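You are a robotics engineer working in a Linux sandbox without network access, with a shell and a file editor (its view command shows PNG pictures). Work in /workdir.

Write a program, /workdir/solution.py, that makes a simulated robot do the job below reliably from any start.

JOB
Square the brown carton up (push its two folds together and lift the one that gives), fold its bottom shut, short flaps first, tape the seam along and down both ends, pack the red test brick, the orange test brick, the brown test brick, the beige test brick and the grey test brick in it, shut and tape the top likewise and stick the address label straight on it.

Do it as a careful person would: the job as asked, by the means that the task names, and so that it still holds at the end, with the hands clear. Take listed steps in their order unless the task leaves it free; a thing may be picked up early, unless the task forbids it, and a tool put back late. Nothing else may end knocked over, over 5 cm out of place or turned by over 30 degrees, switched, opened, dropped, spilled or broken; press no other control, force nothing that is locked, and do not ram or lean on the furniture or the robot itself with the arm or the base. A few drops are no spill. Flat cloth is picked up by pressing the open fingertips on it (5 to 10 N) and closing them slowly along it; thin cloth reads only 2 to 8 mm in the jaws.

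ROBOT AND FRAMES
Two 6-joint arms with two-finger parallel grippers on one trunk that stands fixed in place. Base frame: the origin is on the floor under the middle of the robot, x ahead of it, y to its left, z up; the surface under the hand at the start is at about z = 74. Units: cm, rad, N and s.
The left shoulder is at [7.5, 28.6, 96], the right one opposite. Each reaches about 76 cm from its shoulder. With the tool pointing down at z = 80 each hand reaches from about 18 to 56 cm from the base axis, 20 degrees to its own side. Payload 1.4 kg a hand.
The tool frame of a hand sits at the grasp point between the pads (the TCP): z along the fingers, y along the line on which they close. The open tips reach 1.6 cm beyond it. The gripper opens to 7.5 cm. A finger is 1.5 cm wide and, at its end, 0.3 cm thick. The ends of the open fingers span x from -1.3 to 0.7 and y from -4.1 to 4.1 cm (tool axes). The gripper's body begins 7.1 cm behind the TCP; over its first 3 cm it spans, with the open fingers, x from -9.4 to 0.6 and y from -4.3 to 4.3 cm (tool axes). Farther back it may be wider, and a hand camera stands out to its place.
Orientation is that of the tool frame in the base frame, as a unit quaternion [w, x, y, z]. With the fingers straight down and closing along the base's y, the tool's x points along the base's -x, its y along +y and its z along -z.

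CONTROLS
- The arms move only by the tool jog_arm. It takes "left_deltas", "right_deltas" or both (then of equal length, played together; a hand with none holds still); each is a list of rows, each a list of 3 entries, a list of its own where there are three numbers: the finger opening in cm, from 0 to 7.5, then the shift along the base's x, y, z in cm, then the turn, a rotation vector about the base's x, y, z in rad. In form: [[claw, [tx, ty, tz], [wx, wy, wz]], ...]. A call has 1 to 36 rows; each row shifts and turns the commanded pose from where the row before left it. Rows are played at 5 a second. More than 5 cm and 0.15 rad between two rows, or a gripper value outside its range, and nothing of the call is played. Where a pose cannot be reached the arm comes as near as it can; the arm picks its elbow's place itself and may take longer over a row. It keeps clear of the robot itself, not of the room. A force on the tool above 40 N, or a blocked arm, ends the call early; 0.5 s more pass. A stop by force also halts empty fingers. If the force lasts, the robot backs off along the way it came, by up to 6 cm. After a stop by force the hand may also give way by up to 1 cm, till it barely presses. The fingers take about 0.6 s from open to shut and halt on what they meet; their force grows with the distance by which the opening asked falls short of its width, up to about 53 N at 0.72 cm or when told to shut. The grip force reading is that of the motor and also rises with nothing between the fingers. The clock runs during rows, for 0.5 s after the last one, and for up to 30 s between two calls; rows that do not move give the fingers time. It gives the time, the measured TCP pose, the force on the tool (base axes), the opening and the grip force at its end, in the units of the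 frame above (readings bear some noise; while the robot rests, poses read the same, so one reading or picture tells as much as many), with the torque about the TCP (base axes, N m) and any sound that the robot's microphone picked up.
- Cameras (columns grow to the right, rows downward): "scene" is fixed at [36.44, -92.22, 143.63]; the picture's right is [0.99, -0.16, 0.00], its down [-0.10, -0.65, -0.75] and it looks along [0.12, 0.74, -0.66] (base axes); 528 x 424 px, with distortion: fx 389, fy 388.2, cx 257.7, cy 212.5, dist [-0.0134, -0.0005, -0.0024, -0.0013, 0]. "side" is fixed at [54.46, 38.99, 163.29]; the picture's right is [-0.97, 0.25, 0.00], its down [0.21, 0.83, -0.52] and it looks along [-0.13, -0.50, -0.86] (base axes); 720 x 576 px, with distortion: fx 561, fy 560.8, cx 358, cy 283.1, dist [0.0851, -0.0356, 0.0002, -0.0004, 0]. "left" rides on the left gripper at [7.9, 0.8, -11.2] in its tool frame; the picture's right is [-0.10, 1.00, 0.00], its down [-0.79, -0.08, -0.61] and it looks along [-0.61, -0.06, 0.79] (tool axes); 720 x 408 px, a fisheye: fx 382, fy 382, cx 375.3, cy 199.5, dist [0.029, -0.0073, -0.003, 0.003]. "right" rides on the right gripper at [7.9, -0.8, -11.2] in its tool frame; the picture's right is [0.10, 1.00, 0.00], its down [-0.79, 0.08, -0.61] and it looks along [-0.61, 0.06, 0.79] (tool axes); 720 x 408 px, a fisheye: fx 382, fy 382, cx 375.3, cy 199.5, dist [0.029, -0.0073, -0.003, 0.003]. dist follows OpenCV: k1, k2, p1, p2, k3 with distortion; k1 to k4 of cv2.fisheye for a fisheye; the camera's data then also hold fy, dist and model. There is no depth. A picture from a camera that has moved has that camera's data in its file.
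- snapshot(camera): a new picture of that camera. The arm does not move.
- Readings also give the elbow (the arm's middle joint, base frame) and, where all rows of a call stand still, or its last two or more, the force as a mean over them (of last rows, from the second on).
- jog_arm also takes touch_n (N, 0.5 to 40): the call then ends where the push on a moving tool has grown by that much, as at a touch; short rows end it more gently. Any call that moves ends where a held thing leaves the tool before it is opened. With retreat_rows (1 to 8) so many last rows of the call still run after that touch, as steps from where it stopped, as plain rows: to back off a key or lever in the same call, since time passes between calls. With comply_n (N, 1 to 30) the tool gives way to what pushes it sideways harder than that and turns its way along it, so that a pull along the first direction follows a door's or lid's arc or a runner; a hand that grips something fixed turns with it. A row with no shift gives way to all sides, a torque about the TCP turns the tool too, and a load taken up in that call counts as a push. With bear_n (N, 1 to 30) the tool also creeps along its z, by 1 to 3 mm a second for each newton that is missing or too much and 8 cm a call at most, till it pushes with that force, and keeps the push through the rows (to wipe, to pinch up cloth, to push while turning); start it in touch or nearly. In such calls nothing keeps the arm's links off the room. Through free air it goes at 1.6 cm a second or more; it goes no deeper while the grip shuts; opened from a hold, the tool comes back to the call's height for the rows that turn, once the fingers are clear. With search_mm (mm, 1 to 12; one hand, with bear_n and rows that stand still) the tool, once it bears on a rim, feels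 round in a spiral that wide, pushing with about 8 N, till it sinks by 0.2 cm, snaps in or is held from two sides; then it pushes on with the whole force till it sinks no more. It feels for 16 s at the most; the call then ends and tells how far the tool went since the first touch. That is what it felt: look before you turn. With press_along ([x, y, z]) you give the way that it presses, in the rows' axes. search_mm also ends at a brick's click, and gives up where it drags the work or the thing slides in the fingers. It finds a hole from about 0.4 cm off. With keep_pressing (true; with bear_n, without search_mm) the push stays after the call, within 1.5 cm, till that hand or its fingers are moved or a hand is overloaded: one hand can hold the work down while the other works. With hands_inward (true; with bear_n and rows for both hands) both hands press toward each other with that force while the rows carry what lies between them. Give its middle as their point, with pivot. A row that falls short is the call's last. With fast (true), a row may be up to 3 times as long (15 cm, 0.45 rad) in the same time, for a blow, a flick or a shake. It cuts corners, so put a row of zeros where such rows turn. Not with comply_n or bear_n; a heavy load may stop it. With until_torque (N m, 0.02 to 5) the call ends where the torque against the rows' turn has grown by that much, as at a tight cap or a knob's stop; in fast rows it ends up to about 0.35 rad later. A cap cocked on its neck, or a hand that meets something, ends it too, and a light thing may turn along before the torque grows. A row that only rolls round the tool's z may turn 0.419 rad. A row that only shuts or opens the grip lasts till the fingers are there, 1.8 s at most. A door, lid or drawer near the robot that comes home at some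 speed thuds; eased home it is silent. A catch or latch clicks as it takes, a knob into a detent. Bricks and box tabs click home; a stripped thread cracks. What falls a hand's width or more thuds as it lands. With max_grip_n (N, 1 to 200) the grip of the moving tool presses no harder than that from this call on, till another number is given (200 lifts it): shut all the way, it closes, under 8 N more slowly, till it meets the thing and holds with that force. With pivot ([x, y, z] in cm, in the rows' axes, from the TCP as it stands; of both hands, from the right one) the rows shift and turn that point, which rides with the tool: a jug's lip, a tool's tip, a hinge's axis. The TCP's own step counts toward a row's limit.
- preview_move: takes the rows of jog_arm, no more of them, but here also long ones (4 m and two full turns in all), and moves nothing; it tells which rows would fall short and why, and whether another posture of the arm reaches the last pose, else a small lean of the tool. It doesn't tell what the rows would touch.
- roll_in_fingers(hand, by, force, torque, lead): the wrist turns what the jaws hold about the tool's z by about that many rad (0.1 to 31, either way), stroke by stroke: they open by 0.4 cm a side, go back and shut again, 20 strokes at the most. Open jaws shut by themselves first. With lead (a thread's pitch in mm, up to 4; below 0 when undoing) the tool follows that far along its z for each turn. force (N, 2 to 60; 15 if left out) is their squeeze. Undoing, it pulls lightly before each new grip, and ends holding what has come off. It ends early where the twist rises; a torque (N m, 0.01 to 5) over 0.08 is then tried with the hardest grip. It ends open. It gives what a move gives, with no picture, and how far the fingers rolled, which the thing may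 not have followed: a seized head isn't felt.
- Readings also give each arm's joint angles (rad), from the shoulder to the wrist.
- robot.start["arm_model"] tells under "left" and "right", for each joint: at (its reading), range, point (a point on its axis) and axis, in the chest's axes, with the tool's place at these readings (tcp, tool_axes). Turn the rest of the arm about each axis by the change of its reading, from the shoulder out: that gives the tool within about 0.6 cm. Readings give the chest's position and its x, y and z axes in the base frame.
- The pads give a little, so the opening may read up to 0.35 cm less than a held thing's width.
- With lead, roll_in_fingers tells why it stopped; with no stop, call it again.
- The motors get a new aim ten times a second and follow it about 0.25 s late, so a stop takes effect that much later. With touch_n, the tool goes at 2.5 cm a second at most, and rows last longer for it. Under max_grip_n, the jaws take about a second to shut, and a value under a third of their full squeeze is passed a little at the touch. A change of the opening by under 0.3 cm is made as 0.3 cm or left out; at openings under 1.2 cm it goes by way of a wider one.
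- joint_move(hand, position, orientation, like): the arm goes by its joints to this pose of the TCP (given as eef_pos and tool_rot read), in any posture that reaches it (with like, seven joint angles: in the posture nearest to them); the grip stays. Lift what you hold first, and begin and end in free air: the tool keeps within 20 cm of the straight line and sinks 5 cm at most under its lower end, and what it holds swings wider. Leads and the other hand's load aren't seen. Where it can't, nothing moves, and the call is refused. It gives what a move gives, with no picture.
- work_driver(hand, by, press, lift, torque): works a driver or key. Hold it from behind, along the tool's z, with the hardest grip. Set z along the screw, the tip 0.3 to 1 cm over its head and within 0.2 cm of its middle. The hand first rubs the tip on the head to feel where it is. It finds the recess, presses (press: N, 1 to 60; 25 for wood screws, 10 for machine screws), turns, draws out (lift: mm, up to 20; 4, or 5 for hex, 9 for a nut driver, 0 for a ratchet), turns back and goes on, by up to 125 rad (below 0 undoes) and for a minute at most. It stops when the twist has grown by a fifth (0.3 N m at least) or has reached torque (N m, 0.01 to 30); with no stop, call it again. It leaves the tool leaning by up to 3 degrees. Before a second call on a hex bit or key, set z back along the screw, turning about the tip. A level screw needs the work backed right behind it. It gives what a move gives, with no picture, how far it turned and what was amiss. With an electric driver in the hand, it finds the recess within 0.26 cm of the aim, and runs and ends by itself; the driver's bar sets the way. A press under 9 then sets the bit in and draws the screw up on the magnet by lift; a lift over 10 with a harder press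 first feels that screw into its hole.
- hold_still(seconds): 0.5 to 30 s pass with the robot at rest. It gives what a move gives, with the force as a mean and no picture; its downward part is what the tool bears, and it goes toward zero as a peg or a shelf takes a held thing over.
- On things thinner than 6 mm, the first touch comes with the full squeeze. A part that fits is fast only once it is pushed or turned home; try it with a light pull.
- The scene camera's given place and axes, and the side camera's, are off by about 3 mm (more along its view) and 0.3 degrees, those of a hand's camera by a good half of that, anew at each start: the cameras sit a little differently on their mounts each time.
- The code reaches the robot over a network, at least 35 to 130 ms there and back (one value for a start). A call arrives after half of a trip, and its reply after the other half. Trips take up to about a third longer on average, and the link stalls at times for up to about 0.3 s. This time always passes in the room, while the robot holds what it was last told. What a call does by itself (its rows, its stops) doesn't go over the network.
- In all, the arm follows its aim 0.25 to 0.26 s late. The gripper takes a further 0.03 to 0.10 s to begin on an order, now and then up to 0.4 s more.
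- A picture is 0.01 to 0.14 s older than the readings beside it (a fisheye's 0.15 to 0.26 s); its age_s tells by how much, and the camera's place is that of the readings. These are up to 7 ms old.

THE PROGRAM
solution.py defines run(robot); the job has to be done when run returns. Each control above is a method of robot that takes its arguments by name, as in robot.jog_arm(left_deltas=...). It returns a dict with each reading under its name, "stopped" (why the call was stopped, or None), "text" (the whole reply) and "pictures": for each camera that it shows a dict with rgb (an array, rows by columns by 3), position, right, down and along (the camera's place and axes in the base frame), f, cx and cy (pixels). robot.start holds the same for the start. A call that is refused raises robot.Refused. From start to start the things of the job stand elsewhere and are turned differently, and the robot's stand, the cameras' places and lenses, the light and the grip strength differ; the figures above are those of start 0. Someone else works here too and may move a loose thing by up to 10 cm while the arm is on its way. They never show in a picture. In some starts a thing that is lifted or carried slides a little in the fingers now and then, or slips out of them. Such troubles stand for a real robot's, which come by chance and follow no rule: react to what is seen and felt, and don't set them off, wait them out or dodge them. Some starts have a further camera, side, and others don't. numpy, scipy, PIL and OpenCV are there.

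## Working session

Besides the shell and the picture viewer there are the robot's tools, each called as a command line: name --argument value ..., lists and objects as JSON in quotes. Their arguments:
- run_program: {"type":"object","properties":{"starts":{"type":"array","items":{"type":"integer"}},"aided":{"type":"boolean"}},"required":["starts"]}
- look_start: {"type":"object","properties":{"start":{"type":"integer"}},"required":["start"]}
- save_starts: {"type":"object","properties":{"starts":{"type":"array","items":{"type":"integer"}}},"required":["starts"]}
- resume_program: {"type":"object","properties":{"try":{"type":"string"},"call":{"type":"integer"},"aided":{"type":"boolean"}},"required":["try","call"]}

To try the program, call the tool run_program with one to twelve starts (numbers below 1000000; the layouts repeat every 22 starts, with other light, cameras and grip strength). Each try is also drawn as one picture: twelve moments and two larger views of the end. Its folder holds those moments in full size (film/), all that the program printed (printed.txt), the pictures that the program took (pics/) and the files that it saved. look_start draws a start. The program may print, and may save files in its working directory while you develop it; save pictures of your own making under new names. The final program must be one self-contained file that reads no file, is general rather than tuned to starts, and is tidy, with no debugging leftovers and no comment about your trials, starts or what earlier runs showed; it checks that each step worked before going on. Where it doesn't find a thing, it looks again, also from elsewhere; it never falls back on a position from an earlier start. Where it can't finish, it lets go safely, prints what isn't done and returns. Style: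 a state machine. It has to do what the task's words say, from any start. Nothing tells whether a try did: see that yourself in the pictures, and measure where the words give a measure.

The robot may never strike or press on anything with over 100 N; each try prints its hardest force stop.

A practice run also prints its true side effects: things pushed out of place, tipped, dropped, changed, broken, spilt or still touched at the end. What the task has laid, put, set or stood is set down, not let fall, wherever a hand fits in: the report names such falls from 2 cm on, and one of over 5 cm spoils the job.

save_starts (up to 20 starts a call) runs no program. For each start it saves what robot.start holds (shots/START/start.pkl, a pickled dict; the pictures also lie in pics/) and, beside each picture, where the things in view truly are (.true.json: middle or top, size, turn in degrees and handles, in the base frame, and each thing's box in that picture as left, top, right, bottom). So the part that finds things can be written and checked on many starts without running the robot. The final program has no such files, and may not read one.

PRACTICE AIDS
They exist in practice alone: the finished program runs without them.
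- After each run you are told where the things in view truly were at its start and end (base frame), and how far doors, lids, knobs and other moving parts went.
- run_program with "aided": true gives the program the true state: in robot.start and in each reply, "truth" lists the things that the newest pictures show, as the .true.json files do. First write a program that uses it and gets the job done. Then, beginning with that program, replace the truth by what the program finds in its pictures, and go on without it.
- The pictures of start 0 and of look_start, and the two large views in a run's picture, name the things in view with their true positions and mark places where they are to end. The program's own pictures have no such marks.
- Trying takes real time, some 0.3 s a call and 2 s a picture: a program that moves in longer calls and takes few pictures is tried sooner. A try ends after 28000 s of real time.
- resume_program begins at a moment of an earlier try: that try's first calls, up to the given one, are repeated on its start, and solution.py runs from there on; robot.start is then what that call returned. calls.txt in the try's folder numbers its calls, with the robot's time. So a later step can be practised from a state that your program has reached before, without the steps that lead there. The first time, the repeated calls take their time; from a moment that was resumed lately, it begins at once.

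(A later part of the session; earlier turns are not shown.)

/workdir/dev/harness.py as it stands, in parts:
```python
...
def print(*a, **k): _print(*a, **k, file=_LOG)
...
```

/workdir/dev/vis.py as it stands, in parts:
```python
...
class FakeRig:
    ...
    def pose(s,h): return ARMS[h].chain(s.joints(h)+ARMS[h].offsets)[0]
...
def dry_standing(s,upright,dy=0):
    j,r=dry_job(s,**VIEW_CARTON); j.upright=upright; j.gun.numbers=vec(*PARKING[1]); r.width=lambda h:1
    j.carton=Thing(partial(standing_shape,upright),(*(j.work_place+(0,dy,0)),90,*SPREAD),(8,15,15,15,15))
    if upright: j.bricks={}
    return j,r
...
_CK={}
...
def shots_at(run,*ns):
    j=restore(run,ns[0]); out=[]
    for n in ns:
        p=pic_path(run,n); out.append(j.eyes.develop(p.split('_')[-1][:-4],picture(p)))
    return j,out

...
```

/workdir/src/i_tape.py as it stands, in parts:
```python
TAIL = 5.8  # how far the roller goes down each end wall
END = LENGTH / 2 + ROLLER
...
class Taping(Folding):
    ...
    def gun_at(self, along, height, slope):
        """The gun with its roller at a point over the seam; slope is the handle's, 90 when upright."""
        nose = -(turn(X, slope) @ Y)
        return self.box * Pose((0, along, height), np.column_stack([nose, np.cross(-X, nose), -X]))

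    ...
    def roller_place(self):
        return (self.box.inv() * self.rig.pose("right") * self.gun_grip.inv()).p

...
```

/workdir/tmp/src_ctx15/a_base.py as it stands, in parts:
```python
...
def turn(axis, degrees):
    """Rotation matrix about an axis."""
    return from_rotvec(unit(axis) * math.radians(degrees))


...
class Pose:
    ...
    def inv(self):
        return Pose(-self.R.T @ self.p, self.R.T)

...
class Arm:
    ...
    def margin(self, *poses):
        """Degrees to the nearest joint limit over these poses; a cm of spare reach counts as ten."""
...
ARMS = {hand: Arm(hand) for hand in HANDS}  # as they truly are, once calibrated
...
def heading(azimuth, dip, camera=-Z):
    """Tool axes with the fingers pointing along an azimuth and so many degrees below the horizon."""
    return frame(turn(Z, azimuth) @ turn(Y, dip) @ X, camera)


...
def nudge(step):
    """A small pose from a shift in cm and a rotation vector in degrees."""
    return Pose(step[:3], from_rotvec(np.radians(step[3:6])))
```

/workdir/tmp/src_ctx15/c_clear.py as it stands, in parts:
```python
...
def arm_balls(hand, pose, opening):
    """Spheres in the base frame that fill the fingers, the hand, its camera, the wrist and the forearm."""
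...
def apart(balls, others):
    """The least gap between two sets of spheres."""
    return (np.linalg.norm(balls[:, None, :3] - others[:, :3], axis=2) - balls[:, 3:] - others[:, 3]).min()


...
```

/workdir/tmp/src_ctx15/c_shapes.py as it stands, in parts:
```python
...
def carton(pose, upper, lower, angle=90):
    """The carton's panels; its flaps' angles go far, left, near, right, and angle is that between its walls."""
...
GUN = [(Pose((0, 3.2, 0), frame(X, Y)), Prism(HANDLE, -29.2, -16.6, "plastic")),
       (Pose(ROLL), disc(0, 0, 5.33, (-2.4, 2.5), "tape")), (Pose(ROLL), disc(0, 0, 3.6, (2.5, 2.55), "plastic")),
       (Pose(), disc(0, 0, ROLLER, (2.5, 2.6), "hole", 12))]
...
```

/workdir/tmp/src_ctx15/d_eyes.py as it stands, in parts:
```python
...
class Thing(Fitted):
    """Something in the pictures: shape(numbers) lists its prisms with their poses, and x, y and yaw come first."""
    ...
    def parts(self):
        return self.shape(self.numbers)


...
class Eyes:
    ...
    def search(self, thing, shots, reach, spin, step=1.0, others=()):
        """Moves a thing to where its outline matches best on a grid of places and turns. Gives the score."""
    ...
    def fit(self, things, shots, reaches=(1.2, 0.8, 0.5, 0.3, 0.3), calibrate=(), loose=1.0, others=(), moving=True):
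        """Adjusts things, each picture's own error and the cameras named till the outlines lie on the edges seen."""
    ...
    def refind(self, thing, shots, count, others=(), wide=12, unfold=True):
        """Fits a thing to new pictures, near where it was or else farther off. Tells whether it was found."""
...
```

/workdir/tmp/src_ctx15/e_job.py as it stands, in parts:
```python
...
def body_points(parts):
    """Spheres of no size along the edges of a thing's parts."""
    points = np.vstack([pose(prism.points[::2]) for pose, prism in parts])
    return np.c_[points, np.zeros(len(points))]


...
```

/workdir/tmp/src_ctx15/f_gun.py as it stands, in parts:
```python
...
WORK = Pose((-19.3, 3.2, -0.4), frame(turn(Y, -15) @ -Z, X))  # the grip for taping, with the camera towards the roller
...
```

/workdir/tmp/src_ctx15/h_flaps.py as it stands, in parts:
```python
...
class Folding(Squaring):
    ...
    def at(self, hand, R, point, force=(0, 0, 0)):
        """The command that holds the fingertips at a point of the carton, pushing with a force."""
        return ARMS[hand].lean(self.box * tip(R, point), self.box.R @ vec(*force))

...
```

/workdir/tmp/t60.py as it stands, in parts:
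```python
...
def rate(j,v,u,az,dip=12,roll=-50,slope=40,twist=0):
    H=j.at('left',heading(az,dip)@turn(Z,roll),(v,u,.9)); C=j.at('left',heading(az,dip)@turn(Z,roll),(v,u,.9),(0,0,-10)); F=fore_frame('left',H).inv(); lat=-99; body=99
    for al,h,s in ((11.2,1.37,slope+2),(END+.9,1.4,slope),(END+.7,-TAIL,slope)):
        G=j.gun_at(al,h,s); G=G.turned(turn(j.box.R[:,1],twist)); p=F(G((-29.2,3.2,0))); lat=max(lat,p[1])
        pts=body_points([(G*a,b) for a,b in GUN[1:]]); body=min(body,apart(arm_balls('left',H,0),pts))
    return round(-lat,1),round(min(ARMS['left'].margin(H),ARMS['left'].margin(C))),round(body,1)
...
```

```bash
cd /workdir && for r in 225 231 234 238; do echo == $r; grep "^   #.* roll\|gun fit\|tape seen\|^tape:\|^check_tape" runs/074_start$r/log.txt | sed -E 's/ +/ /g; s/; carton.*//; s/left \[.*//; s/ rips/ r/' | awk '/gun fit|tape/ || /\[-11.1 1.4|\[-3. 1.4|\[ ?9. 1.4|\[11.2|-0.9 40|-5.8 40|-2.5 107/' | cut -c1-170; done
```

```text
== 225
 TRUE #185 gun fit [ 0.23 -0.08 -0.11 0.9 -1.63 0.08] 66/120 kbf 90; fbf 90; lbf 91; lw 88; rbf 93
 #189 roll [-13.6 -2.5 107. ] -> [ 1.7 -2.5 4.7] r 1 true [ 1.9 -3.4 4.8] h 127 axis [-0.01 -0.15] F [-1. 2. -4.] box [0.8 0.8] 2 
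 #194 roll [-13.6 -2.5 107. ] -> [2. 0.5 6.2] r 2 true [2.4 1. 6.5] h 134 axis [-0.02 -0.16] F [ 1. -3. -3.] box [ 0.8 -0.2] 2 
 #199 roll [-11.1 1.4 86. ] -> [ 0. -11.3 1.6] r 3 true [ -0.9 -11. 1.4] h 85 axis [ 0.02 -0.02] F [-1. 1. 1.] box [ 0.8 -0.2] 2 
 #200 roll [-3. 1.4 80. ] -> [-0. -3.5 1.5] r 5 true [-0.4 -3.2 1.5] h 78 axis [ 0.03 -0.04] F [ 1. -5. 7.] box [ 0.8 -0.2] 2 
 #203 roll [ 9. 1.4 48. ] -> [0.2 9.1 1.7] r 7 true [-2. 9.8 1.7] h 47 axis [-0.04 -0.03] F [ 1. -2. 7.] box [ 1.9 -1.1] -3 
 #206 roll [11.2 1.4 42. ] -> [-0.7 13. -1.4] r 7 true [-3. 13.9 -1.5] h 45 axis [-0.07 0.02] F [-0. -2. 1.] box [ 1.7 -1.3] -4 
 #209 roll [13.6 -0.9 40. ] -> [-1.6 12.1 -0.7] r 7 true [-3.9 13.3 -0.9] h 37 axis [-0.02 0.01] F [ 0. 2. -2.] box [ 1.7 -1.3] -4 
 #210 roll [13.6 -5.8 40. ] -> [-0.8 13. -5.9] r 7 true [-2.8 13.4 -6.2] h 39 axis [-0.03 -0.01] F [-2. 4. 0.] box [ 1.7 -0.4] -4 
 #211 roll [14.2 -5.8 40. ] -> [-0.2 14.9 -6.8] r 7 true [-2.4 15. -7. ] h 41 axis [-0.07 -0.01] F [-4. -4. -5.] box [ 1.7 -0.3] -4 
 #213 roll [13.6 -0.9 40. ] -> [-1. 12.9 -0.7] r 7 true [-2.9 13.3 -0.9] h 39 axis [-0.04 -0.02] F [-0. 5. -1.] box [ 1.7 -0.3] -4 
 #214 roll [13.6 -5.8 40. ] -> [-0.9 13. -5.8] r 7 true [-2.9 13.2 -6. ] h 39 axis [-0.03 -0.02] F [-1. 7. -0.] box [ 1.7 -0.1] -4 
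 #215 roll [14.2 -5.8 40. ] -> [ 0.1 15.1 -6.5] r 7 true [-2.4 14.9 -6.8] h 41 axis [-0.07 -0.01] F [-1. -3. -5.] box [ 1.7 -0.1] -4 
 TRUE #237 tape seen [0.01 0.31 0.3 0.02 0.01 0. ] [ 0.73 0.73 0.7 0.71 0.71 0.71 0.41 -0.02 -0.01 -0.01 -0.01] kbf 90; fbf 90; lbf 91; lw 88; rbf 93
check_tape: the tape has not taken everywhere
 TRUE #270 gun fit [-0.4 -0.07 -0.15 0.23 0.74 0.63] 68/126 kbf 90; fbf 90; lbf 91; lw 88; rbf 93
 #273 roll [-13.6 -2.5 107. ] -> [ -0.7 -13.1 -2.5] r 1 true [ -0.5 -14.2 -2. ] h 107 axis [-0.01 -0.01] F [-3. 5. -9.] box [0.3 0.3] -1 
 #278 roll [-11.1 1.4 86. ] -> [ -0.2 -11.1 1. ] r 3 true [ -0.4 -11.1 1.5] h 86 axis [-0.01 -0. ] F [-3. 3. -2.] box [0.4 0.2] -1 
 #279 roll [-3. 1.4 80. ] -> [-0.2 -2.7 1. ] r 5 true [-0.4 -2.7 1.5] h 81 axis [-0.01 -0.01] F [ 1. -5. 6.] box [0.4 0.2] -1 
 #282 roll [ 9. 1.4 48. ] -> [-0. 8.9 1.2] r 11 true [-1.4 9. 1.7] h 47 axis [-0.02 -0.02] F [ 0. -2. 6.] box [ 0.7 -0.2] -3 
 #285 roll [11.2 1.4 42. ] -> [-0.1 11.3 1.2] r 11 true [-1.7 11.4 1.7] h 41 axis [-0.02 -0.01] F [-1. -3. 5.] box [ 0.7 -0.2] -3 
 #288 roll [13.6 -0.9 40. ] -> [-1.1 12.3 -1. ] r 11 true [-2.2 13.2 -0.8] h 38 axis [ 0.04 -0.01] F [-1. 4. -1.] box [ 1. -0.3] -1 
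 #289 roll [13.6 -5.8 40. ] -> [-0.8 12.9 -5.8] r 11 true [-1.9 13.2 -5.7] h 39 axis [ 0.03 -0.01] F [-0. 6. -0.] box [1.1 0.3] -1 
 #290 roll [14.2 -5.8 40. ] -> [ 0.1 15.1 -6.5] r 11 true [-1.4 14.9 -6.4] h 41 axis [ 0. -0.01] F [-2. -2. -4.] box [1.1 0.4] -1 
 #292 roll [13.6 -0.9 40. ] -> [-0.9 12.7 -0.9] r 11 true [-2.1 13.2 -0.7] h 39 axis [ 0.05 -0.01] F [-1. 5. -1.] box [1.3 0.3] 0 
 #293 roll [13.6 -5.8 40. ] -> [-0.7 13. -5.9] r 11 true [-1.8 13.1 -5.7] h 39 axis [ 0.06 -0.01] F [-2. 7. 0.] box [1.3 0.6] 0 
 #294 roll [14.2 -5.8 40. ] -> [ 0.1 15.1 -6.7] r 11 true [-1.3 14.8 -6.6] h 41 axis [ 0.02 -0.01] F [-3. -4. -4.] box [1.4 0.5] 0 
 TRUE #317 tape seen [0.21 0.22 0.22 0. 0.01 0.02] [0.75 0.73 0.71 0.71 0.72 0.71 0.71 0.71 0.71 0.72 0.27] kbf 90; fbf 90; lbf 91; lw 88; rbf 93
check_tape: the tape has not taken everywhere
tape: the right arm did not get through
 TRUE #350 gun fit [ 0.07 -0.13 -0.17 0.21 1.11 0.2 ] 68/122 kbf 90; fbf 90; lbf 91; lw 88; rbf 93
 #353 roll [-13.6 -2.5 107. ] -> [ -0.5 -13.1 -2.3] r 1 true [ 0.1 -14.5 -2.3] h 105 axis [ 0. -0.03] F [-3. 6. -9.] box [0.3 0.7] 0 
 #359 roll [-11.1 1.4 86. ] -> [ 0.5 -11.8 2.1] r 5 true [ 0.4 -11.9 1.5] h 85 axis [ 0.01 -0.02] F [-2. 3. 1.] box [0.4 0.3] 0 
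 #360 roll [-3. 1.4 80. ] -> [ 0.7 -4.3 2.2] r 7 true [ 0.7 -4.6 1.5] h 78 axis [ 0.01 -0.03] F [ 1. -6. 8.] box [0.4 0.3] 0 
 #363 roll [ 9. 1.4 48. ] -> [1. 8.8 2.2] r 14 true [-1.5 9. 1.8] h 48 axis [-0.09 -0.06] F [ 1. -1. 6.] box [ 1.5 -0.8] -7 
 #366 roll [11.2 1.4 42. ] -> [ 1. 10.7 2.1] r 14 true [-1.6 10.8 1.7] h 42 axis [-0.09 -0.05] F [-1. -2. 6.] box [ 1.5 -0.9] -7 
 #369 roll [13.6 -0.9 40. ] -> [-2.6 10.3 -1.1] r 14 true [-3. 13.2 -1.7] h 36 axis [0.09 0.02] F [-1. 2. -2.] box [ 0.6 -3.4] -1 
 #370 roll [13.6 -5.8 40. ] -> [-2.3 10.4 -6. ] r 14 true [-2.1 13.2 -6.6] h 37 axis [0.12 0.02] F [-1. 2. 0.] box [ 0.5 -3.1] 1 
 #371 roll [14.2 -5.8 40. ] -> [ 0.7 14.7 -6.2] r 14 true [ 0.8 14.8 -6.9] h 41 axis [ 0.04 -0.04] F [ 2. 2. -3.] box [ 0.5 -0.4] 1 
 #373 roll [13.6 -0.9 40. ] -> [-3. 9.6 -0. ] r 14 true [-1.9 13.3 -0.5] h 36 axis [ 0.19 -0.01] F [-1. 2. -2.] box [ 0. -4.] 3 
 #374 roll [13.6 -5.8 40. ] -> [-2.4 9.6 -4.7] r 14 true [-0.9 13.3 -5.4] h 36 axis [ 0.23 -0.02] F [-1. 3. 0.] box [ 0.1 -3.9] 5 
 #375 roll [14.2 -5.8 40. ] -> [ 0.6 14.3 -6.5] r 14 true [ 2.1 14.3 -7.2] h 41 axis [ 0.11 -0.03] F [-4. 2. -5.] box [ 0.1 -0.4] 5 
 TRUE #398 tape seen [ inf inf inf 0.01 0. 0. ] [0.72 0.69 0.7 0.7 0.71 0.72 0.72 0.71 0.72 0.72 0.24] kbf 90; fbf 90; lbf 90; lw 88
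== 231
 TRUE #168 gun fit [ 0.22 0.02 -0.13 0.3 0.54 0.19] 54/119 kbf 90; fbf 90; lbf 94; lw 88; rbf 91
 #171 roll [-13.6 -2.5 107. ] -> [ -0.4 -13.1 -3.5] r 1 true [ -1. -14.3 -4. ] h 107 axis [-0.02 0.03] F [-1. -4. -8.] box [-0. 1.3] 0 
 #176 roll [-11.1 1.4 86. ] -> [ 0.4 -11.3 1.7] r 3 true [ 0. -12. 1.5] h 84 axis [ 0. -0.01] F [-4. 2. 0.] box [-0.1 1.2] 0 
 #177 roll [-3. 1.4 80. ] -> [ 0.6 -3.3 1.6] r 5 true [ 0.2 -4.2 1.5] h 78 axis [ 0.01 -0.02] F [ 3. -4. 7.] box [0. 1.2] 0 
 #180 roll [ 9. 1.4 48. ] -> [0.5 9.3 1.4] r 10 true [0.5 7.6 1.6] h 47 axis [ 0.04 -0.02] F [-2. -4. 2.] box [-0.3 1.6] 0 
 #183 roll [11.2 1.4 42. ] -> [-0.2 11. 1.3] r 11 true [-0.1 9.3 1.5] h 40 axis [ 0.05 -0.01] F [-2. -5. 2.] box [-0.4 1.7] 0 
tape: the taping was stopped
 TRUE #233 gun fit [-0.09 0.01 0.21 0.09 0.43 0.51] 60/120 kbf 90; fbf 90; lbf 94; lw 88; rbf 90
 #236 roll [-13.6 -2.5 107. ] -> [ -0.8 -13.1 -4. ] r 1 true [ -0.9 -14.2 -4.3] h 108 axis [-0.02 0.04] F [-0. -4. -8.] box [-0. 1.2] 0 
 #241 roll [-11.1 1.4 86. ] -> [ 0.1 -11.1 1.4] r 4 true [ 0.2 -11.9 1.4] h 84 axis [ 0. -0.01] F [-3. 4. -2.] box [-0. 1.2] 0 
 #242 roll [-3. 1.4 80. ] -> [ 0.1 -2.9 1.4] r 6 true [ 0.3 -3.7 1.5] h 79 axis [ 0.01 -0.01] F [ 3. -4. 6.] box [-0. 1.2] 0 
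 #245 roll [ 9. 1.4 48. ] -> [0.1 9.4 1.3] r 11 true [0.6 7.9 1.6] h 48 axis [ 0.04 -0.03] F [-0. -2. 5.] box [-0.4 1.8] 0 
 #248 roll [11.2 1.4 42. ] -> [-0.4 11.1 1.2] r 12 true [-0. 9.6 1.5] h 41 axis [ 0.05 -0.01] F [-2. -3. 4.] box [-0.3 1.7] 0 
 #251 roll [13.6 -0.9 40. ] -> [-1. 13.5 -1.7] r 13 true [-0.6 13.2 -1.9] h 40 axis [0.04 0. ] F [-2. 4. -2.] box [-0.1 1.3] 0 
 #252 roll [13.6 -5.8 40. ] -> [-1.4 13.2 -6.8] r 14 true [-0.8 13.2 -6.9] h 40 axis [ 0.07 -0.01] F [-1. 4. -1.] box [-0.1 0.8] 0 
tape: the taping was stopped
 TRUE #302 gun fit [ 0.43 0.07 -0.5 -0.35 0.22 -0.81] 65/118 kbf 90; fbf 90; lbf 94; lw 88; rbf 90
 #305 roll [-13.6 -2.5 107. ] -> [ -0.5 -13.1 -3.6] r 1 true [ -0.8 -14.3 -3.7] h 109 axis [-0.02 0.03] F [ 0. -5. -8.] box [0. 1.3] 0 
 #310 roll [-11.1 1.4 86. ] -> [ 0.3 -11. 1.4] r 3 true [ 0.2 -11.5 1.5] h 86 axis [ 0. -0.02] F [ 0. -1. 3.] box [0. 1.3] 0 
 #311 roll [-3. 1.4 80. ] -> [ 0.2 -3. 1.3] r 5 true [ 0.2 -3.6 1.5] h 80 axis [ 0. -0.03] F [ 2. -4. 7.] box [-0. 1.2] 0 
 #314 roll [ 9. 1.4 48. ] -> [0.4 9.3 1.3] r 10 true [0.6 8.1 1.5] h 49 axis [ 0.04 -0.03] F [-2. -3. 3.] box [-0.4 1.7] 0 
 #317 roll [11.2 1.4 42. ] -> [-0.2 11.2 1.2] r 13 true [0.1 9.9 1.5] h 41 axis [ 0.04 -0.01] F [-1. -3. 4.] box [-0.5 1.7] 0 
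 #320 roll [13.6 -0.9 40. ] -> [-0.5 13.8 -1.2] r 14 true [ 0.2 13.1 -1.3] h 43 axis [ 0.09 -0.04] F [-1. 4. -0.] box [-0.3 1.7] 1 
 #321 roll [13.6 -5.8 40. ] -> [-0.4 13.1 -1.8] r 14 true [ 0.2 13.4 -1.9] h 44 axis [ 0.12 -0.07] F [-5. -1. 4.] box [-0.2 0.8] 1 
tape: the taping was stopped
 TRUE #388 gun fit [-0.09 -0.02 0.41 -0.08 0.63 0.86] 54/115 kbf 90; fbf 90; lbf 94; lw 88; rbf 90
 #391 roll [-13.6 -2.5 107. ] -> [ -0.4 -13. -3.5] r 1 true [ -0.2 -14.3 -3.8] h 107 axis [-0.01 0.01] F [ 0. -4. -8.] box [0.1 1.2] 1 
 #397 roll [-11.1 1.4 86. ] -> [ 0. -11.1 1.4] r 3 true [ 0.1 -11.7 1.5] h 85 axis [ 0.01 -0. ] F [-1. 1. -0.] box [0.1 1.2] 1 
 #398 roll [-3. 1.4 80. ] -> [-0. -2.9 1.5] r 5 true [ 0.1 -3.8 1.5] h 79 axis [ 0.01 -0.01] F [ 2. -4. 5.] box [0.1 1.2] 1 
 #401 roll [ 9. 1.4 48. ] -> [0.1 9.2 1.3] r 10 true [0.4 7.8 1.6] h 48 axis [ 0.03 -0.02] F [-1. -2. 4.] box [-0.1 1.6] -0 
 #404 roll [11.2 1.4 42. ] -> [-0.4 11.2 1.3] r 12 true [-0.2 10.1 1.5] h 41 axis [ 0.03 -0.01] F [-2. -4. 3.] box [0. 1.4] -0 
 #407 roll [13.6 -0.9 40. ] -> [-0.8 13.2 -1. ] r 13 true [-0.5 12.9 -1. ] h 39 axis [ 0.03 -0.01] F [-0. 6. -1.] box [0.2 1. ] -0 
 #408 roll [13.6 -5.8 40. ] -> [-0.7 13.1 -6.1] r 15 true [-0.3 13. -6.2] h 40 axis [ 0.04 -0.02] F [-0. 3. 0.] box [0.2 0.9] -0 
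tape: the taping was stopped
 TRUE #457 gun fit [-0.02 -0.05 0.02 0.36 0.85 0.38] 55/110 kbf 90; fbf 90; lbf 94; lw 88; rbf 90
 #460 roll [-13.6 -2.5 107. ] -> [ -0.3 -13.1 -3.2] r 1 true [ -0.8 -14.3 -3.6] h 106 axis [-0.01 0.02] F [-0. -3. -8.] box [0.1 1.1] 1 
 #464 roll [-11.1 1.4 86. ] -> [ 0.2 -11.3 1.4] r 3 true [ -0.2 -11.8 1.5] h 85 axis [ 0.02 -0. ] F [-1. 1. 1.] box [0.1 1.1] 1 
 #465 roll [-3. 1.4 80. ] -> [ 0.1 -3.4 1.3] r 5 true [-0.1 -4.1 1.5] h 78 axis [ 0.02 -0.01] F [ 2. -4. 6.] box [0.1 1.1] 1 
 #468 roll [ 9. 1.4 48. ] -> [0.4 9.2 1.3] r 10 true [0.7 7.7 1.6] h 48 axis [ 0.05 -0.02] F [-0. -2. 5.] box [-0.3 1.8] 1 
 #471 roll [11.2 1.4 42. ] -> [-0.2 11.1 1.2] r 11 true [0.2 9.7 1.6] h 41 axis [ 0.05 -0.01] F [-2. -4. 2.] box [-0.3 1.5] 1 
 #474 roll [13.6 -0.9 40. ] -> [-0.6 13.2 -1.1] r 12 true [-0.3 13.2 -1.2] h 40 axis [ 0.05 -0.01] F [-2. 3. -4.] box [-0. 1.1] 1 
 #475 roll [13.6 -5.8 40. ] -> [-0.5 13.1 -6.3] r 13 true [-0.1 13.2 -6.4] h 40 axis [ 0.05 -0.01] F [-1. 4. 0.] box [-0. 0.9] 1 
 TRUE #499 tape seen [0.43 0.4 0.39 0.79 0.79 0.79] [0.77 0.75 0.73 0.73 0.69 0.7 0.72 0.73 0.75 0.76 0.77] kbf 90; fbf 90; lbf 94; lw 88; rbf 90
== 234
 TRUE #199 gun fit [ 0.15 -0.08 -0.41 0.01 -0.49 -0.33] 54/119 kbf 90; fbf 90; lbf 91; lw 88; rbf 94
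 #202 roll [-13.6 -2.5 107. ] -> [ -0.6 -12.9 -3.5] r 1 true [ -1. -14.3 -3.8] h 107 axis [-0.03 0.02] F [-1. -3. -8.] box [1.9 0.9] 0 
 #207 roll [-11.1 1.4 86. ] -> [ 0. -11.2 1.3] r 3 true [ -0.3 -11.8 1.4] h 85 axis [ 0. -0.] F [-0. -1. 2.] box [1.9 0.9] 0 
 #208 roll [-3. 1.4 80. ] -> [-0. -3.1 1.2] r 5 true [-0.5 -3.7 1.5] h 79 axis [ 0.01 -0. ] F [ 2. -5. 6.] box [1.9 0.9] 0 
 #211 roll [ 9. 1.4 48. ] -> [0.1 8.8 1.3] r 11 true [-0.6 8. 1.7] h 47 axis [ 0.03 -0.01] F [-1. -3. 5.] box [2. 0.8] 0 
 #214 roll [11.2 1.4 42. ] -> [-0.4 10.7 1.2] r 12 true [-0.9 9.8 1.7] h 40 axis [ 0.03 -0.01] F [-1. -2. 4.] box [2. 0.8] 0 
tape: the taping was stopped
 TRUE #287 gun fit [-0.27 -0.06 -0.21 -0.11 -1.11 -0.44] 52/119 kbf 90; fbf 90; lbf 91; lw 88; rbf 93
 #290 roll [-13.6 -2.5 107. ] -> [ -0.6 -13. -3.4] r 1 true [ -0.3 -14.5 -3.5] h 107 axis [-0.02 0.01] F [-1. -2. -8.] box [1.8 0.9] 0 
 #295 roll [-11.1 1.4 86. ] -> [ -0.2 -11.1 1. ] r 3 true [ -0. -11.7 1.5] h 85 axis [ 0.01 -0.01] F [-3. 3. -1.] box [1.9 0.9] 0 
 #296 roll [-3. 1.4 80. ] -> [-0.3 -2.9 1. ] r 5 true [-0.4 -3.5 1.5] h 80 axis [0.01 0.01] F [ 2. -4. 6.] box [1.9 0.9] 0 
 #299 roll [ 9. 1.4 48. ] -> [-0.2 8.7 1.1] r 11 true [-0.4 7.9 1.7] h 47 axis [ 0.04 -0.01] F [-1. -1. 5.] box [2. 0.8] 0 
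 #302 roll [11.2 1.4 42. ] -> [-0.4 10.9 1.1] r 12 true [-0.5 10.1 1.7] h 41 axis [ 0.04 -0. ] F [-1. -3. 4.] box [1.9 0.9] 0 
 #305 roll [13.6 -0.9 40. ] -> [-0.7 13. -1.3] r 13 true [-0.4 12.9 -0.9] h 40 axis [ 0.03 -0.01] F [-1. 5. -1.] box [1.9 0.9] 0 
 #306 roll [13.6 -5.8 40. ] -> [-0.7 13.1 -6.4] r 15 true [-0.4 13.2 -6.2] h 41 axis [ 0.04 -0.01] F [-0. 5. -0.] box [2. 0.9] 0 
 TRUE #330 tape seen [0.3 0.3 0.31 0.76 0.76 0.73] [0.77 0.77 0.75 0.72 0.72 0.58 0.64 0.63 0.66 0.68 0.71] kbf 90; fbf 90; lbf 91; lw 88; rbf 93
== 238
 TRUE #175 gun fit [ 0.67 -0.06 -0.43 -0.91 -1.54 0.58] 78/112 kbf 90; fbf 90; lbf 91; lw 88; rbf 93
 #178 roll [-13.6 -2.5 107. ] -> [ -0.2 -13. -4.4] r 1 true [ 0.1 -14.3 -4.7] h 106 axis [-0.02 0.03] F [-1. -4. -7.] box [0.6 0.3] -0 
 #184 roll [-11.1 1.4 86. ] -> [ -0.3 -10.9 1.4] r 3 true [ -0. -11.2 1.5] h 86 axis [-0. 0.01] F [-2. 2. 0.] box [0.6 0.3] -0 
 #185 roll [-3. 1.4 80. ] -> [-0.2 -2.9 1.3] r 5 true [-0.1 -3.6 1.5] h 79 axis [-0.01 -0. ] F [ 3. -5. 6.] box [0.6 0.3] -0 
 #188 roll [ 9. 1.4 48. ] -> [-0.5 9.1 1.3] r 11 true [-0.7 8.1 1.7] h 46 axis [0.01 0.01] F [-2. -3. 3.] box [0.7 0.3] -0 
 #191 roll [11.2 1.4 42. ] -> [-0.5 11. 1.1] r 12 true [-1. 9.9 1.7] h 39 axis [0.02 0.02] F [-3. -4. 2.] box [0.7 0.3] -0 
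tape: the taping was stopped
 TRUE #246 gun fit [-0.1 -0.02 0.01 -1.44 -1.06 1.39] 81/117 kbf 90; fbf 90; lbf 91; lw 88; rbf 93
 #249 roll [-13.6 -2.5 107. ] -> [ -0.8 -13.1 -3.5] r 1 true [ -0.9 -14.4 -3.9] h 105 axis [-0.03 0.04] F [-0. -5. -8.] box [0.7 0.1] 0 
 #255 roll [-11.1 1.4 86. ] -> [ -0.3 -11. 1.4] r 3 true [ -0.3 -11.5 1.4] h 85 axis [0.01 0.01] F [-1. 0. 2.] box [0.6 0. ] 0 
 #256 roll [-3. 1.4 80. ] -> [-0.1 -3.1 1.3] r 5 true [-0.2 -3.8 1.5] h 78 axis [0. 0.01] F [ 1. -4. 4.] box [0.6 0. ] 0 
 #259 roll [ 9. 1.4 48. ] -> [-0.5 8.9 1. ] r 10 true [-1. 7.7 1.7] h 45 axis [0.03 0.02] F [-1. -2. 4.] box [0.7 0.1] 0 
 #262 roll [11.2 1.4 42. ] -> [-0.8 10.9 0.8] r 11 true [-1.4 9.7 1.8] h 38 axis [0.04 0.03] F [-2. -3. 2.] box [0.7 0.1] 0 
tape: the taping was stopped
 TRUE #311 gun fit [-0.07 -0.08 0.23 -0.85 -0.93 1.89] 94/125 kbf 90; fbf 90; lbf 91; lw 88; rbf 92
 #314 roll [-13.6 -2.5 107. ] -> [ -0.7 -13. -3.4] r 1 true [ -0.5 -14.4 -3.8] h 105 axis [-0.01 0.02] F [-1. -5. -8.] box [0.6 0.2] 0 
 #318 roll [-11.1 1.4 86. ] -> [ 0.2 -11. 1.3] r 3 true [ 0.2 -11.7 1.4] h 85 axis [ 0.02 -0.01] F [-1. -1. 3.] box [0.6 0.2] 0 
 #319 roll [-3. 1.4 80. ] -> [ 0.2 -3.1 1.3] r 5 true [ 0.1 -4. 1.5] h 78 axis [ 0.03 -0.01] F [ 2. -4. 6.] box [0.6 0.2] 0 
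 #322 roll [ 9. 1.4 48. ] -> [-0.3 8.8 0.9] r 10 true [-0.7 7.4 1.8] h 44 axis [ 0.06 -0.01] F [-1. -3. 4.] box [0.6 0.2] 0 
 #325 roll [11.2 1.4 42. ] -> [-0.7 10.4 0.8] r 11 true [-1.1 9.2 1.7] h 38 axis [0.05 0. ] F [-0. -4. 3.] box [0.6 0.2] 0 
tape: the taping was stopped
 TRUE #375 gun fit [-0.45 -0.02 0.53 -1.27 -0.92 1.87] 98/137 kbf 90; fbf 90; lbf 90; lw 88; rbf 92
 #378 roll [-13.6 -2.5 107. ] -> [ -0.6 -13. -3.9] r 1 true [ -0.7 -14.3 -4.3] h 105 axis [-0.01 0.02] F [ 0. -7. -8.] box [0.7 0.2] 1 
 #383 roll [-11.1 1.4 86. ] -> [ 0. -11.2 1.5] r 4 true [ -0.4 -12. 1.5] h 84 axis [0.01 0.01] F [-1. -0. 3.] box [0.7 0.2] 1 
 #384 roll [-3. 1.4 80. ] -> [ 0.2 -3.4 1.3] r 6 true [-0. -4.4 1.5] h 77 axis [ 0.02 -0. ] F [ 2. -4. 5.] box [0.7 0.2] 1 
 #387 roll [ 9. 1.4 48. ] -> [-0.5 8.5 0.9] r 11 true [-0.9 7.2 1.7] h 44 axis [0.05 0.02] F [-2. -4. 2.] box [0.7 0.2] 1 
 #390 roll [11.2 1.4 42. ] -> [-0.7 10.4 0.8] r 12 true [-1. 9.1 1.8] h 37 axis [0.05 0.02] F [-2. -5. -0.] box [0.7 0.2] 1 
tape: the taping was stopped
 TRUE #439 gun fit [-0.2 -0.14 -0.48 -0.34 -1.04 1.57] 87/125 kbf 90; fbf 90; lbf 90; lw 88; rbf 92
 #442 roll [-13.6 -2.5 107. ] -> [ -0. -13.1 -3. ] r 2 true [ 0.2 -14.4 -3.4] h 105 axis [-0.01 0.01] F [ 0. -6. -8.] box [0.7 0.4] -0 
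 #447 roll [-11.1 1.4 86. ] -> [ 0.1 -11.2 1.5] r 4 true [ -0.1 -11.9 1.5] h 84 axis [0.01 0.01] F [-3. 2. 1.] box [0.7 0.3] -0 
 #448 roll [-3. 1.4 80. ] -> [ 0.2 -3.4 1.2] r 6 true [ 0.2 -4.2 1.5] h 78 axis [ 0.01 -0.01] F [ 3. -4. 5.] box [0.7 0.3] -0 
 #451 roll [ 9. 1.4 48. ] -> [-0.5 8.4 1. ] r 11 true [-0.8 7.2 1.7] h 44 axis [0.04 0.01] F [-2. -4. 2.] box [0.7 0.3] -0 
 #454 roll [11.2 1.4 42. ] -> [-0.6 10.7 1. ] r 12 true [-1.2 9.4 1.7] h 38 axis [0.04 0.02] F [-2. -4. 2.] box [0.7 0.3] -0 
tape: the taping was stopped
 TRUE #503 gun fit [ 0.11 -0.13 0.58 -0.32 -1.02 1.55] 105/138 kbf 90; fbf 90; lbf 90; lw 88; rbf 92
 #506 roll [-13.6 -2.5 107. ] -> [ -0.4 -13. -2.9] r 1 true [ -0.2 -14.4 -3.2] h 105 axis [-0.02 0.02] F [ 1. -6. -8.] box [0.8 0.3] -0 
 #511 roll [-11.1 1.4 86. ] -> [ 0. -11.3 1.4] r 3 true [ 0.1 -12. 1.5] h 84 axis [0. 0.] F [-4. 3. -1.] box [0.8 0.3] -0 
 #512 roll [-3. 1.4 80. ] -> [ 0.2 -3.4 1.3] r 5 true [ 0.2 -4.2 1.5] h 78 axis [ 0. -0.] F [ 2. -3. 6.] box [0.8 0.3] -0 
 #515 roll [ 9. 1.4 48. ] -> [-0.5 8.7 1. ] r 10 true [-0.8 7.6 1.6] h 45 axis [0.04 0.01] F [-2. -3. 4.] box [0.6 0.3] -0 
 #518 roll [11.2 1.4 42. ] -> [-0.9 10.3 0.9] r 11 true [-1.1 9.2 1.7] h 37 axis [0.05 0.02] F [-4. -5. 1.] box [0.6 0.3] -0 
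tape: the taping was stopped
```

```bash
cd /workdir && cat > tmp/t74.py <<'EOF'
__name__='x'
exec(open('/workdir/tmp/t60.py').read())
for up in (False,True):
  j,r=dry_standing(4,up); j.gun_grip=WORK
  for pl in ((43.5,-26,33),(42.5,-27,29),(42.5,-32,29)):
    j.carton.numbers[:3]=pl
    for v,u in ((3.9,5.5),(5.2,5.5),(6,5.5),(5.2,8.5)):
        H=j.at('left',heading(-128,12)@turn(Z,-50),(v,u,.9)); C=j.at('left',heading(-128,12)@turn(Z,-50),(v,u,.9),(0,0,-13)); out=[]
        for al,h,s in ((-3,1.4,80),(0,1.4,70),(4,1.4,60),(9,1.4,48),(11.2,1.4,42),(END+.9,1.4,40),(END,-3,40),(END+.7,-TAIL,40)):
            G=j.gun_at(al,h,s); pts=body_points([(G*a,b) for a,b in GUN]); out.append('%.1f/%.1f'%(apart(arm_balls('left',H,0),pts),apart(arm_balls('left',H,0),arm_balls('right',G*WORK,2))))
        print(up,pl,v,u,'%.0f %.0f'%(ARMS['left'].margin(H),ARMS['left'].margin(C)),rate(j,v,u,-128)[0],*out)
EOF
python3 tmp/t74.py; grep "^   #\(200\|203\|279\|282\|360\|363\) \|^#20[0-3]\|^#28[0-2]\|^#36[0-3]" runs/074_start225/log.txt | sed -E 's/ +/ /g' | cut -c1-250
```

```text
False (43.5, -26, 33) 3.9 5.5 32 37 10.2 9.6/16.7 7.7/13.4 5.8/11.9 5.3/10.6 5.1/8.4 5.4/7.1 4.8/7.9 4.4/8.4
False (43.5, -26, 33) 5.2 5.5 31 36 10.9 10.6/17.4 8.5/14.4 6.7/12.9 6.5/11.4 6.4/9.3 6.1/7.9 6.1/8.8 5.6/9.3
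False (43.5, -26, 33) 6 5.5 30 35 11.3 11.2/17.9 8.9/15.0 7.3/13.5 7.3/11.9 7.1/9.8 6.5/8.4 6.8/9.3 6.3/9.8
False (43.5, -26, 33) 5.2 8.5 30 35 11.5 12.7/19.0 10.2/15.6 7.3/13.0 6.6/12.3 6.4/10.3 6.4/8.6 5.0/9.4 4.6/9.7
False (42.5, -27, 29) 3.9 5.5 29 34 8.9 9.6/16.7 7.7/13.4 5.8/11.9 5.3/10.1 5.1/7.7 4.3/6.1 4.6/7.1 4.4/7.6
False (42.5, -27, 29) 5.2 5.5 28 33 9.6 10.6/17.4 8.5/14.4 6.7/12.9 6.5/10.8 6.4/8.6 5.0/6.9 5.4/8.0 5.6/8.4
False (42.5, -27, 29) 6 5.5 27 33 10.0 11.2/17.9 8.9/15.0 7.3/13.5 7.3/11.3 7.1/9.1 5.4/7.4 5.9/8.5 6.2/8.9
False (42.5, -27, 29) 5.2 8.5 27 32 10.3 12.7/19.0 10.2/15.6 7.3/13.0 6.6/11.9 6.4/9.6 5.7/7.9 5.0/8.8 4.6/9.2
False (42.5, -32, 29) 3.9 5.5 19 24 10.4 9.6/16.7 7.7/13.4 5.8/11.9 5.3/10.9 5.1/9.0 5.7/7.4 4.8/7.6 4.4/8.0
False (42.5, -32, 29) 5.2 5.5 14 18 11.2 10.6/17.4 8.5/14.4 6.7/12.9 6.5/11.9 6.4/9.9 6.8/8.3 6.1/8.5 5.6/8.9
False (42.5, -32, 29) 6 5.5 11 15 11.6 11.2/17.9 8.9/15.0 7.3/13.5 7.3/12.5 7.1/10.4 7.6/8.8 6.8/9.1 6.3/9.4
False (42.5, -32, 29) 5.2 8.5 31 35 11.8 12.7/19.0 10.2/15.6 7.3/13.0 6.6/12.3 6.4/10.8 6.4/8.9 5.0/9.4 4.6/9.7
True (43.5, -26, 33) 3.9 5.5 32 37 10.2 9.6/16.7 7.7/13.4 5.8/11.9 5.3/10.1 5.1/8.2 5.7/7.4 4.8/8.2 4.4/8.8
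True (43.5, -26, 33) 5.2 5.5 31 36 10.9 10.6/17.4 8.5/14.4 6.7/12.9 6.5/11.0 6.4/9.2 6.5/8.3 6.1/9.1 5.6/9.9
True (43.5, -26, 33) 6 5.5 30 35 11.3 11.2/17.9 8.9/15.0 7.3/13.5 7.3/11.5 7.1/9.8 6.7/8.8 6.8/9.7 6.3/10.4
True (43.5, -26, 33) 5.2 8.5 30 35 11.5 12.7/19.0 10.2/15.6 7.3/13.0 6.6/12.2 6.4/10.1 6.4/8.8 5.0/9.7 4.6/9.7
True (42.5, -27, 29) 3.9 5.5 29 34 8.9 9.6/16.7 7.7/13.4 5.8/11.9 5.3/9.6 5.1/7.5 4.4/6.5 4.8/7.4 4.4/8.3
True (42.5, -27, 29) 5.2 5.5 28 33 9.6 10.6/17.4 8.5/14.4 6.7/12.9 6.5/10.4 6.4/8.5 5.0/7.3 6.1/8.3 5.6/9.1
True (42.5, -27, 29) 6 5.5 27 33 10.0 11.2/17.9 8.9/15.0 7.3/13.5 7.3/10.9 7.0/9.1 5.4/7.8 6.8/8.9 6.3/9.7
True (42.5, -27, 29) 5.2 8.5 27 32 10.3 12.7/19.0 10.2/15.6 7.3/13.0 6.6/11.7 6.4/9.4 6.1/8.1 5.0/9.2 4.6/9.4
True (42.5, -32, 29) 3.9 5.5 24 29 10.4 9.6/16.7 7.7/13.4 5.8/11.9 5.3/10.8 5.1/8.6 5.7/7.2 4.8/7.9 4.4/8.4
True (42.5, -32, 29) 5.2 5.5 19 23 11.2 10.6/17.4 8.5/14.4 6.7/12.9 6.5/11.7 6.4/9.5 6.5/8.1 6.1/8.8 5.6/9.3
True (42.5, -32, 29) 6 5.5 16 20 11.6 11.2/17.9 8.9/15.0 7.3/13.5 7.3/12.2 7.1/10.1 7.0/8.6 6.8/9.4 6.3/9.8
True (42.5, -32, 29) 5.2 8.5 31 35 11.8 12.7/19.0 10.2/15.6 7.3/13.0 6.6/12.3 6.4/10.4 6.4/8.8 5.0/9.6 4.6/9.7
#200 t464 jog r p[ 45.6 -34. 114.8] F[ 3. -4. 7.] w2.18 heard: rip, rip
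 #200 roll [-3. 1.4 80. ] -> [-0. -3.5 1.5] rips 5 true [-0.4 -3.2 1.5] h 78 axis [ 0.03 -0.04] F [ 1. -5. 7.] box [ 0.8 -0.2] 2 left [-0.5 10.3 -1.3]
#201 t469 jog l p[ 43.2 -18.5 95.3] F[-3. 3. 0.] w6.34 heard: rip
#202 t474 jog r p[ 40. -23.9 113.9] F[ 2. -2. 5.] w2.18 heard: rip
 #203 roll [ 9. 1.4 48. ] -> [0.2 9.1 1.7] rips 7 true [-2. 9.8 1.7] h 47 axis [-0.04 -0.03] F [ 1. -2. 7.] box [ 1.9 -1.1] -3 left [ 3. 12.7 1.8]
 #279 roll [-3. 1.4 80. ] -> [-0.2 -2.7 1. ] rips 5 true [-0.4 -2.7 1.5] h 81 axis [-0.01 -0.01] F [ 1. -5. 6.] box [0.4 0.2] -1 left [-0.8 10.2 -1.2]
#280 t665 jog l p[ 46.2 -20. 97.5] F[-10. 5. -1.] w6.27 heard: rip
#281 t670 jog r p[ 42.1 -24.8 113.4] F[ 3. -2. 6.] w2.18 heard: rip, rip
#282 t675 jog r p[ 37.2 -15.2 111. ] F[ 1. -2. 6.] w2.18 heard: rip, rip, rip
 #282 roll [ 9. 1.4 48. ] -> [-0. 8.9 1.2] rips 11 true [-1.4 9. 1.7] h 47 axis [-0.02 -0.02] F [ 0. -2. 6.] box [ 0.7 -0.2] -3 left [ 4.4 11. 4. ]
#360 t858 jog r p[ 49.5 -36.6 115.1] F[ 4. -5. 8.] w2.18 heard: rip, rip
 #360 roll [-3. 1.4 80. ] -> [ 0.7 -4.3 2.2] rips 7 true [ 0.7 -4.6 1.5] h 78 axis [ 0.01 -0.03] F [ 1. -6. 8.] box [0.4 0.3] 0 left [-0.3 10.5 -1.3]
#361 t863 jog l p[ 46.8 -20.7 95.4] F[-11. 8. -0.] w6.30 heard: rip
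#362 t868 jog r p[ 44.2 -26.7 114.2] F[ 2. -3. 6.] w2.18 heard: rip, rip, rip
#363 t872 jog r p[ 38.7 -16.8 112.2] F[ 1. -1. 6.] w2.18 heard: rip, rip, rip
 #363 roll [ 9. 1.4 48. ] -> [1. 8.8 2.2] rips 14 true [-1.5 9. 1.8] h 48 axis [-0.09 -0.06] F [ 1. -1. 6.] box [ 1.5 -0.8] -7 left [ 2.3 12.7 2. ]
```

```bash
cd /workdir && cat > tmp/t75.py <<'EOF'
exec(open('/workdir/dev/vis.py').read())
import copy
res=[]
for run in sys.argv[1:]:
    L=open(f'/workdir/runs/{run}/log.txt').read().split('\n'); _CK.clear()
    for i,l in enumerate(L):
        m=re.search(r'TRUE #(\d+) gun fit',l)
        if not m: continue
        n=int(m[1]); nxt=[x for x in L[i:i+6] if ' roll [' in x]
        if not nxt or 'true [' not in nxt[0]: continue
        f=lambda s: np.array(s.split(),float)
        bel,tru=f(re.search(r'-> \[(.*?)\]',nxt[0])[1]),f(re.search(r'true \[(.*?)\]',nxt[0])[1])
        out=[]
        for var in ('used','joint','joint3','noright'):
            j,shots=shots_at(run,n-2,n-1,n)
            if var=='noright': shots=shots[:2]
            gun=Thing(partial(held_gun,j.rig.pose('right'),j.gun_grip),np.zeros(6),(0.8,0.4 if var=='used' else 0.7,0.5,2,4,2))
            j.eyes.fit([gun],shots,(2.0,1.5,1.0,0.6,0.4),others=j.carton.parts())
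            ok=j.eyes.refind(j.carton,shots,40,gun.parts(),unfold=False)
            if var[:5]=='joint': j.eyes.fit([gun,j.carton],shots,(0.5,0.3),loose=3 if var=='joint3' else 1)
            j.gun_grip=j.gun_grip*nudge(gun.numbers).inv(); out.append(j.roller_place())
        err=[(tru-bel)-(o-out[0]) for o in out]; res.append(err)
        print(run,n,*[e.round(1) for e in err],flush=True)
print(np.sqrt((np.array(res)**2).mean(0)).round(2))
EOF
(python3 tmp/t75.py 074_start225 074_start238 > tmp/o1.txt 2>&1 &) ; time python3 tmp/t75.py 074_start231 074_start234 > tmp/o2.txt 2>&1; sleep 8; cat tmp/o1.txt tmp/o2.txt; grep -n "WOBBLE\b" src/d_eyes.py | head -3
```

```text
074_start225 185 [ 0.8 -0.1 -0.2] [ 0.8 -0.2 -0.2] [ 0.6 -0.3 -0.1] [ 0.7 -0.3 -0.4]
074_start225 270 [ 0.3 -0.1  0.2] [ 0.2 -0.1  0.3] [ 0.  -0.5  0.3] [ 0.2 -0.7  0. ]
074_start225 350 [ 0.6 -0.1 -0.2] [ 0.5 -0.1 -0.1] [ 0.5 -0.1 -0. ] [ 0.5 -0.2 -0.2]
074_start238 175 [ 0.7 -0.2  0. ] [ 0.8 -0.3 -0. ] [ 0.7 -0.3  0.1] [ 0.6 -0.4  0.3]
074_start238 246 [ 0.3 -0.4 -0.2] [ 0.3 -0.6 -0.2] [ 0.3 -0.6 -0.2] [ 0.1 -0.6  0.2]
074_start238 311 [ 0.5 -0.4 -0.1] [ 0.5 -0.5 -0.2] [ 0.4 -0.5 -0.1] [ 0.3 -0.6  0.2]
074_start238 375 [ 0.1 -0.5 -0.1] [ 0.  -0.6 -0.1] [-0.  -0.7 -0. ] [-0.1 -0.7  0.1]
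074_start238 439 [ 0.4 -0.4 -0.2] [ 0.4 -0.5 -0.2] [ 0.3 -0.5 -0. ] [ 0.1 -0.6  0.3]
074_start238 503 [ 0.6 -0.2  0. ] [ 0.5 -0.2 -0.1] [ 0.5 -0.3  0. ] [ 0.4 -0.3  0.2]
[[0.52 0.31 0.16]
 [0.5  0.39 0.18]
 [0.44 0.46 0.14]
 [0.41 0.5  0.23]]
074_start231 168 [ 0.   0.  -0.2] [ 0.  -0.1 -0.2] [ 0.  -0.1 -0.1] [ 0.1  0.1 -0.4]
074_start231 233 [ 0.5 -0.1 -0.1] [ 0.5 -0.2 -0.1] [ 0.4 -0.3 -0. ] [ 0.5 -0.4 -0.2]
074_start231 302 [ 0.  -0.1  0. ] [ 0.1 -0.3 -0.1] [ 0.  -0.3 -0. ] [0.1 0.4 0.2]
074_start231 388 [ 0.4  0.1 -0.1] [ 0.4 -0.1 -0.1] [ 0.3 -0.1 -0.1] [ 0.4  0.1 -0.2]
074_start231 457 [-0.1 -0.3 -0.1] [-0.1 -0.5 -0.1] [-0.2 -0.8 -0.2] [-0.1 -0.3 -0.2]
074_start234 199 [ 0.  -0.4  0. ] [-0.1 -0.3 -0. ] [-0.1 -0.5 -0. ] [-0.1 -0.4  0.1]
074_start234 287 [ 0.5 -0.5  0.3] [ 0.3 -0.2  0.3] [ 0.4 -0.3  0.2] [ 0.4 -0.6  0.4]
[[0.31 0.28 0.15]
 [0.28 0.27 0.15]
 [0.26 0.4  0.12]
 [0.31 0.36 0.26]]
167:    WOBBLE = vec(0.15, 0.15, 0.15, 0.25, 0.25, 0.25)
219:        blocks += [(s.wobble, 0, self.WOBBLE * (loose if s.name in HANDS else 0.3)) for s in shots]
real	0m11.939s
user	0m11.685s
sys	0m0.132s
```

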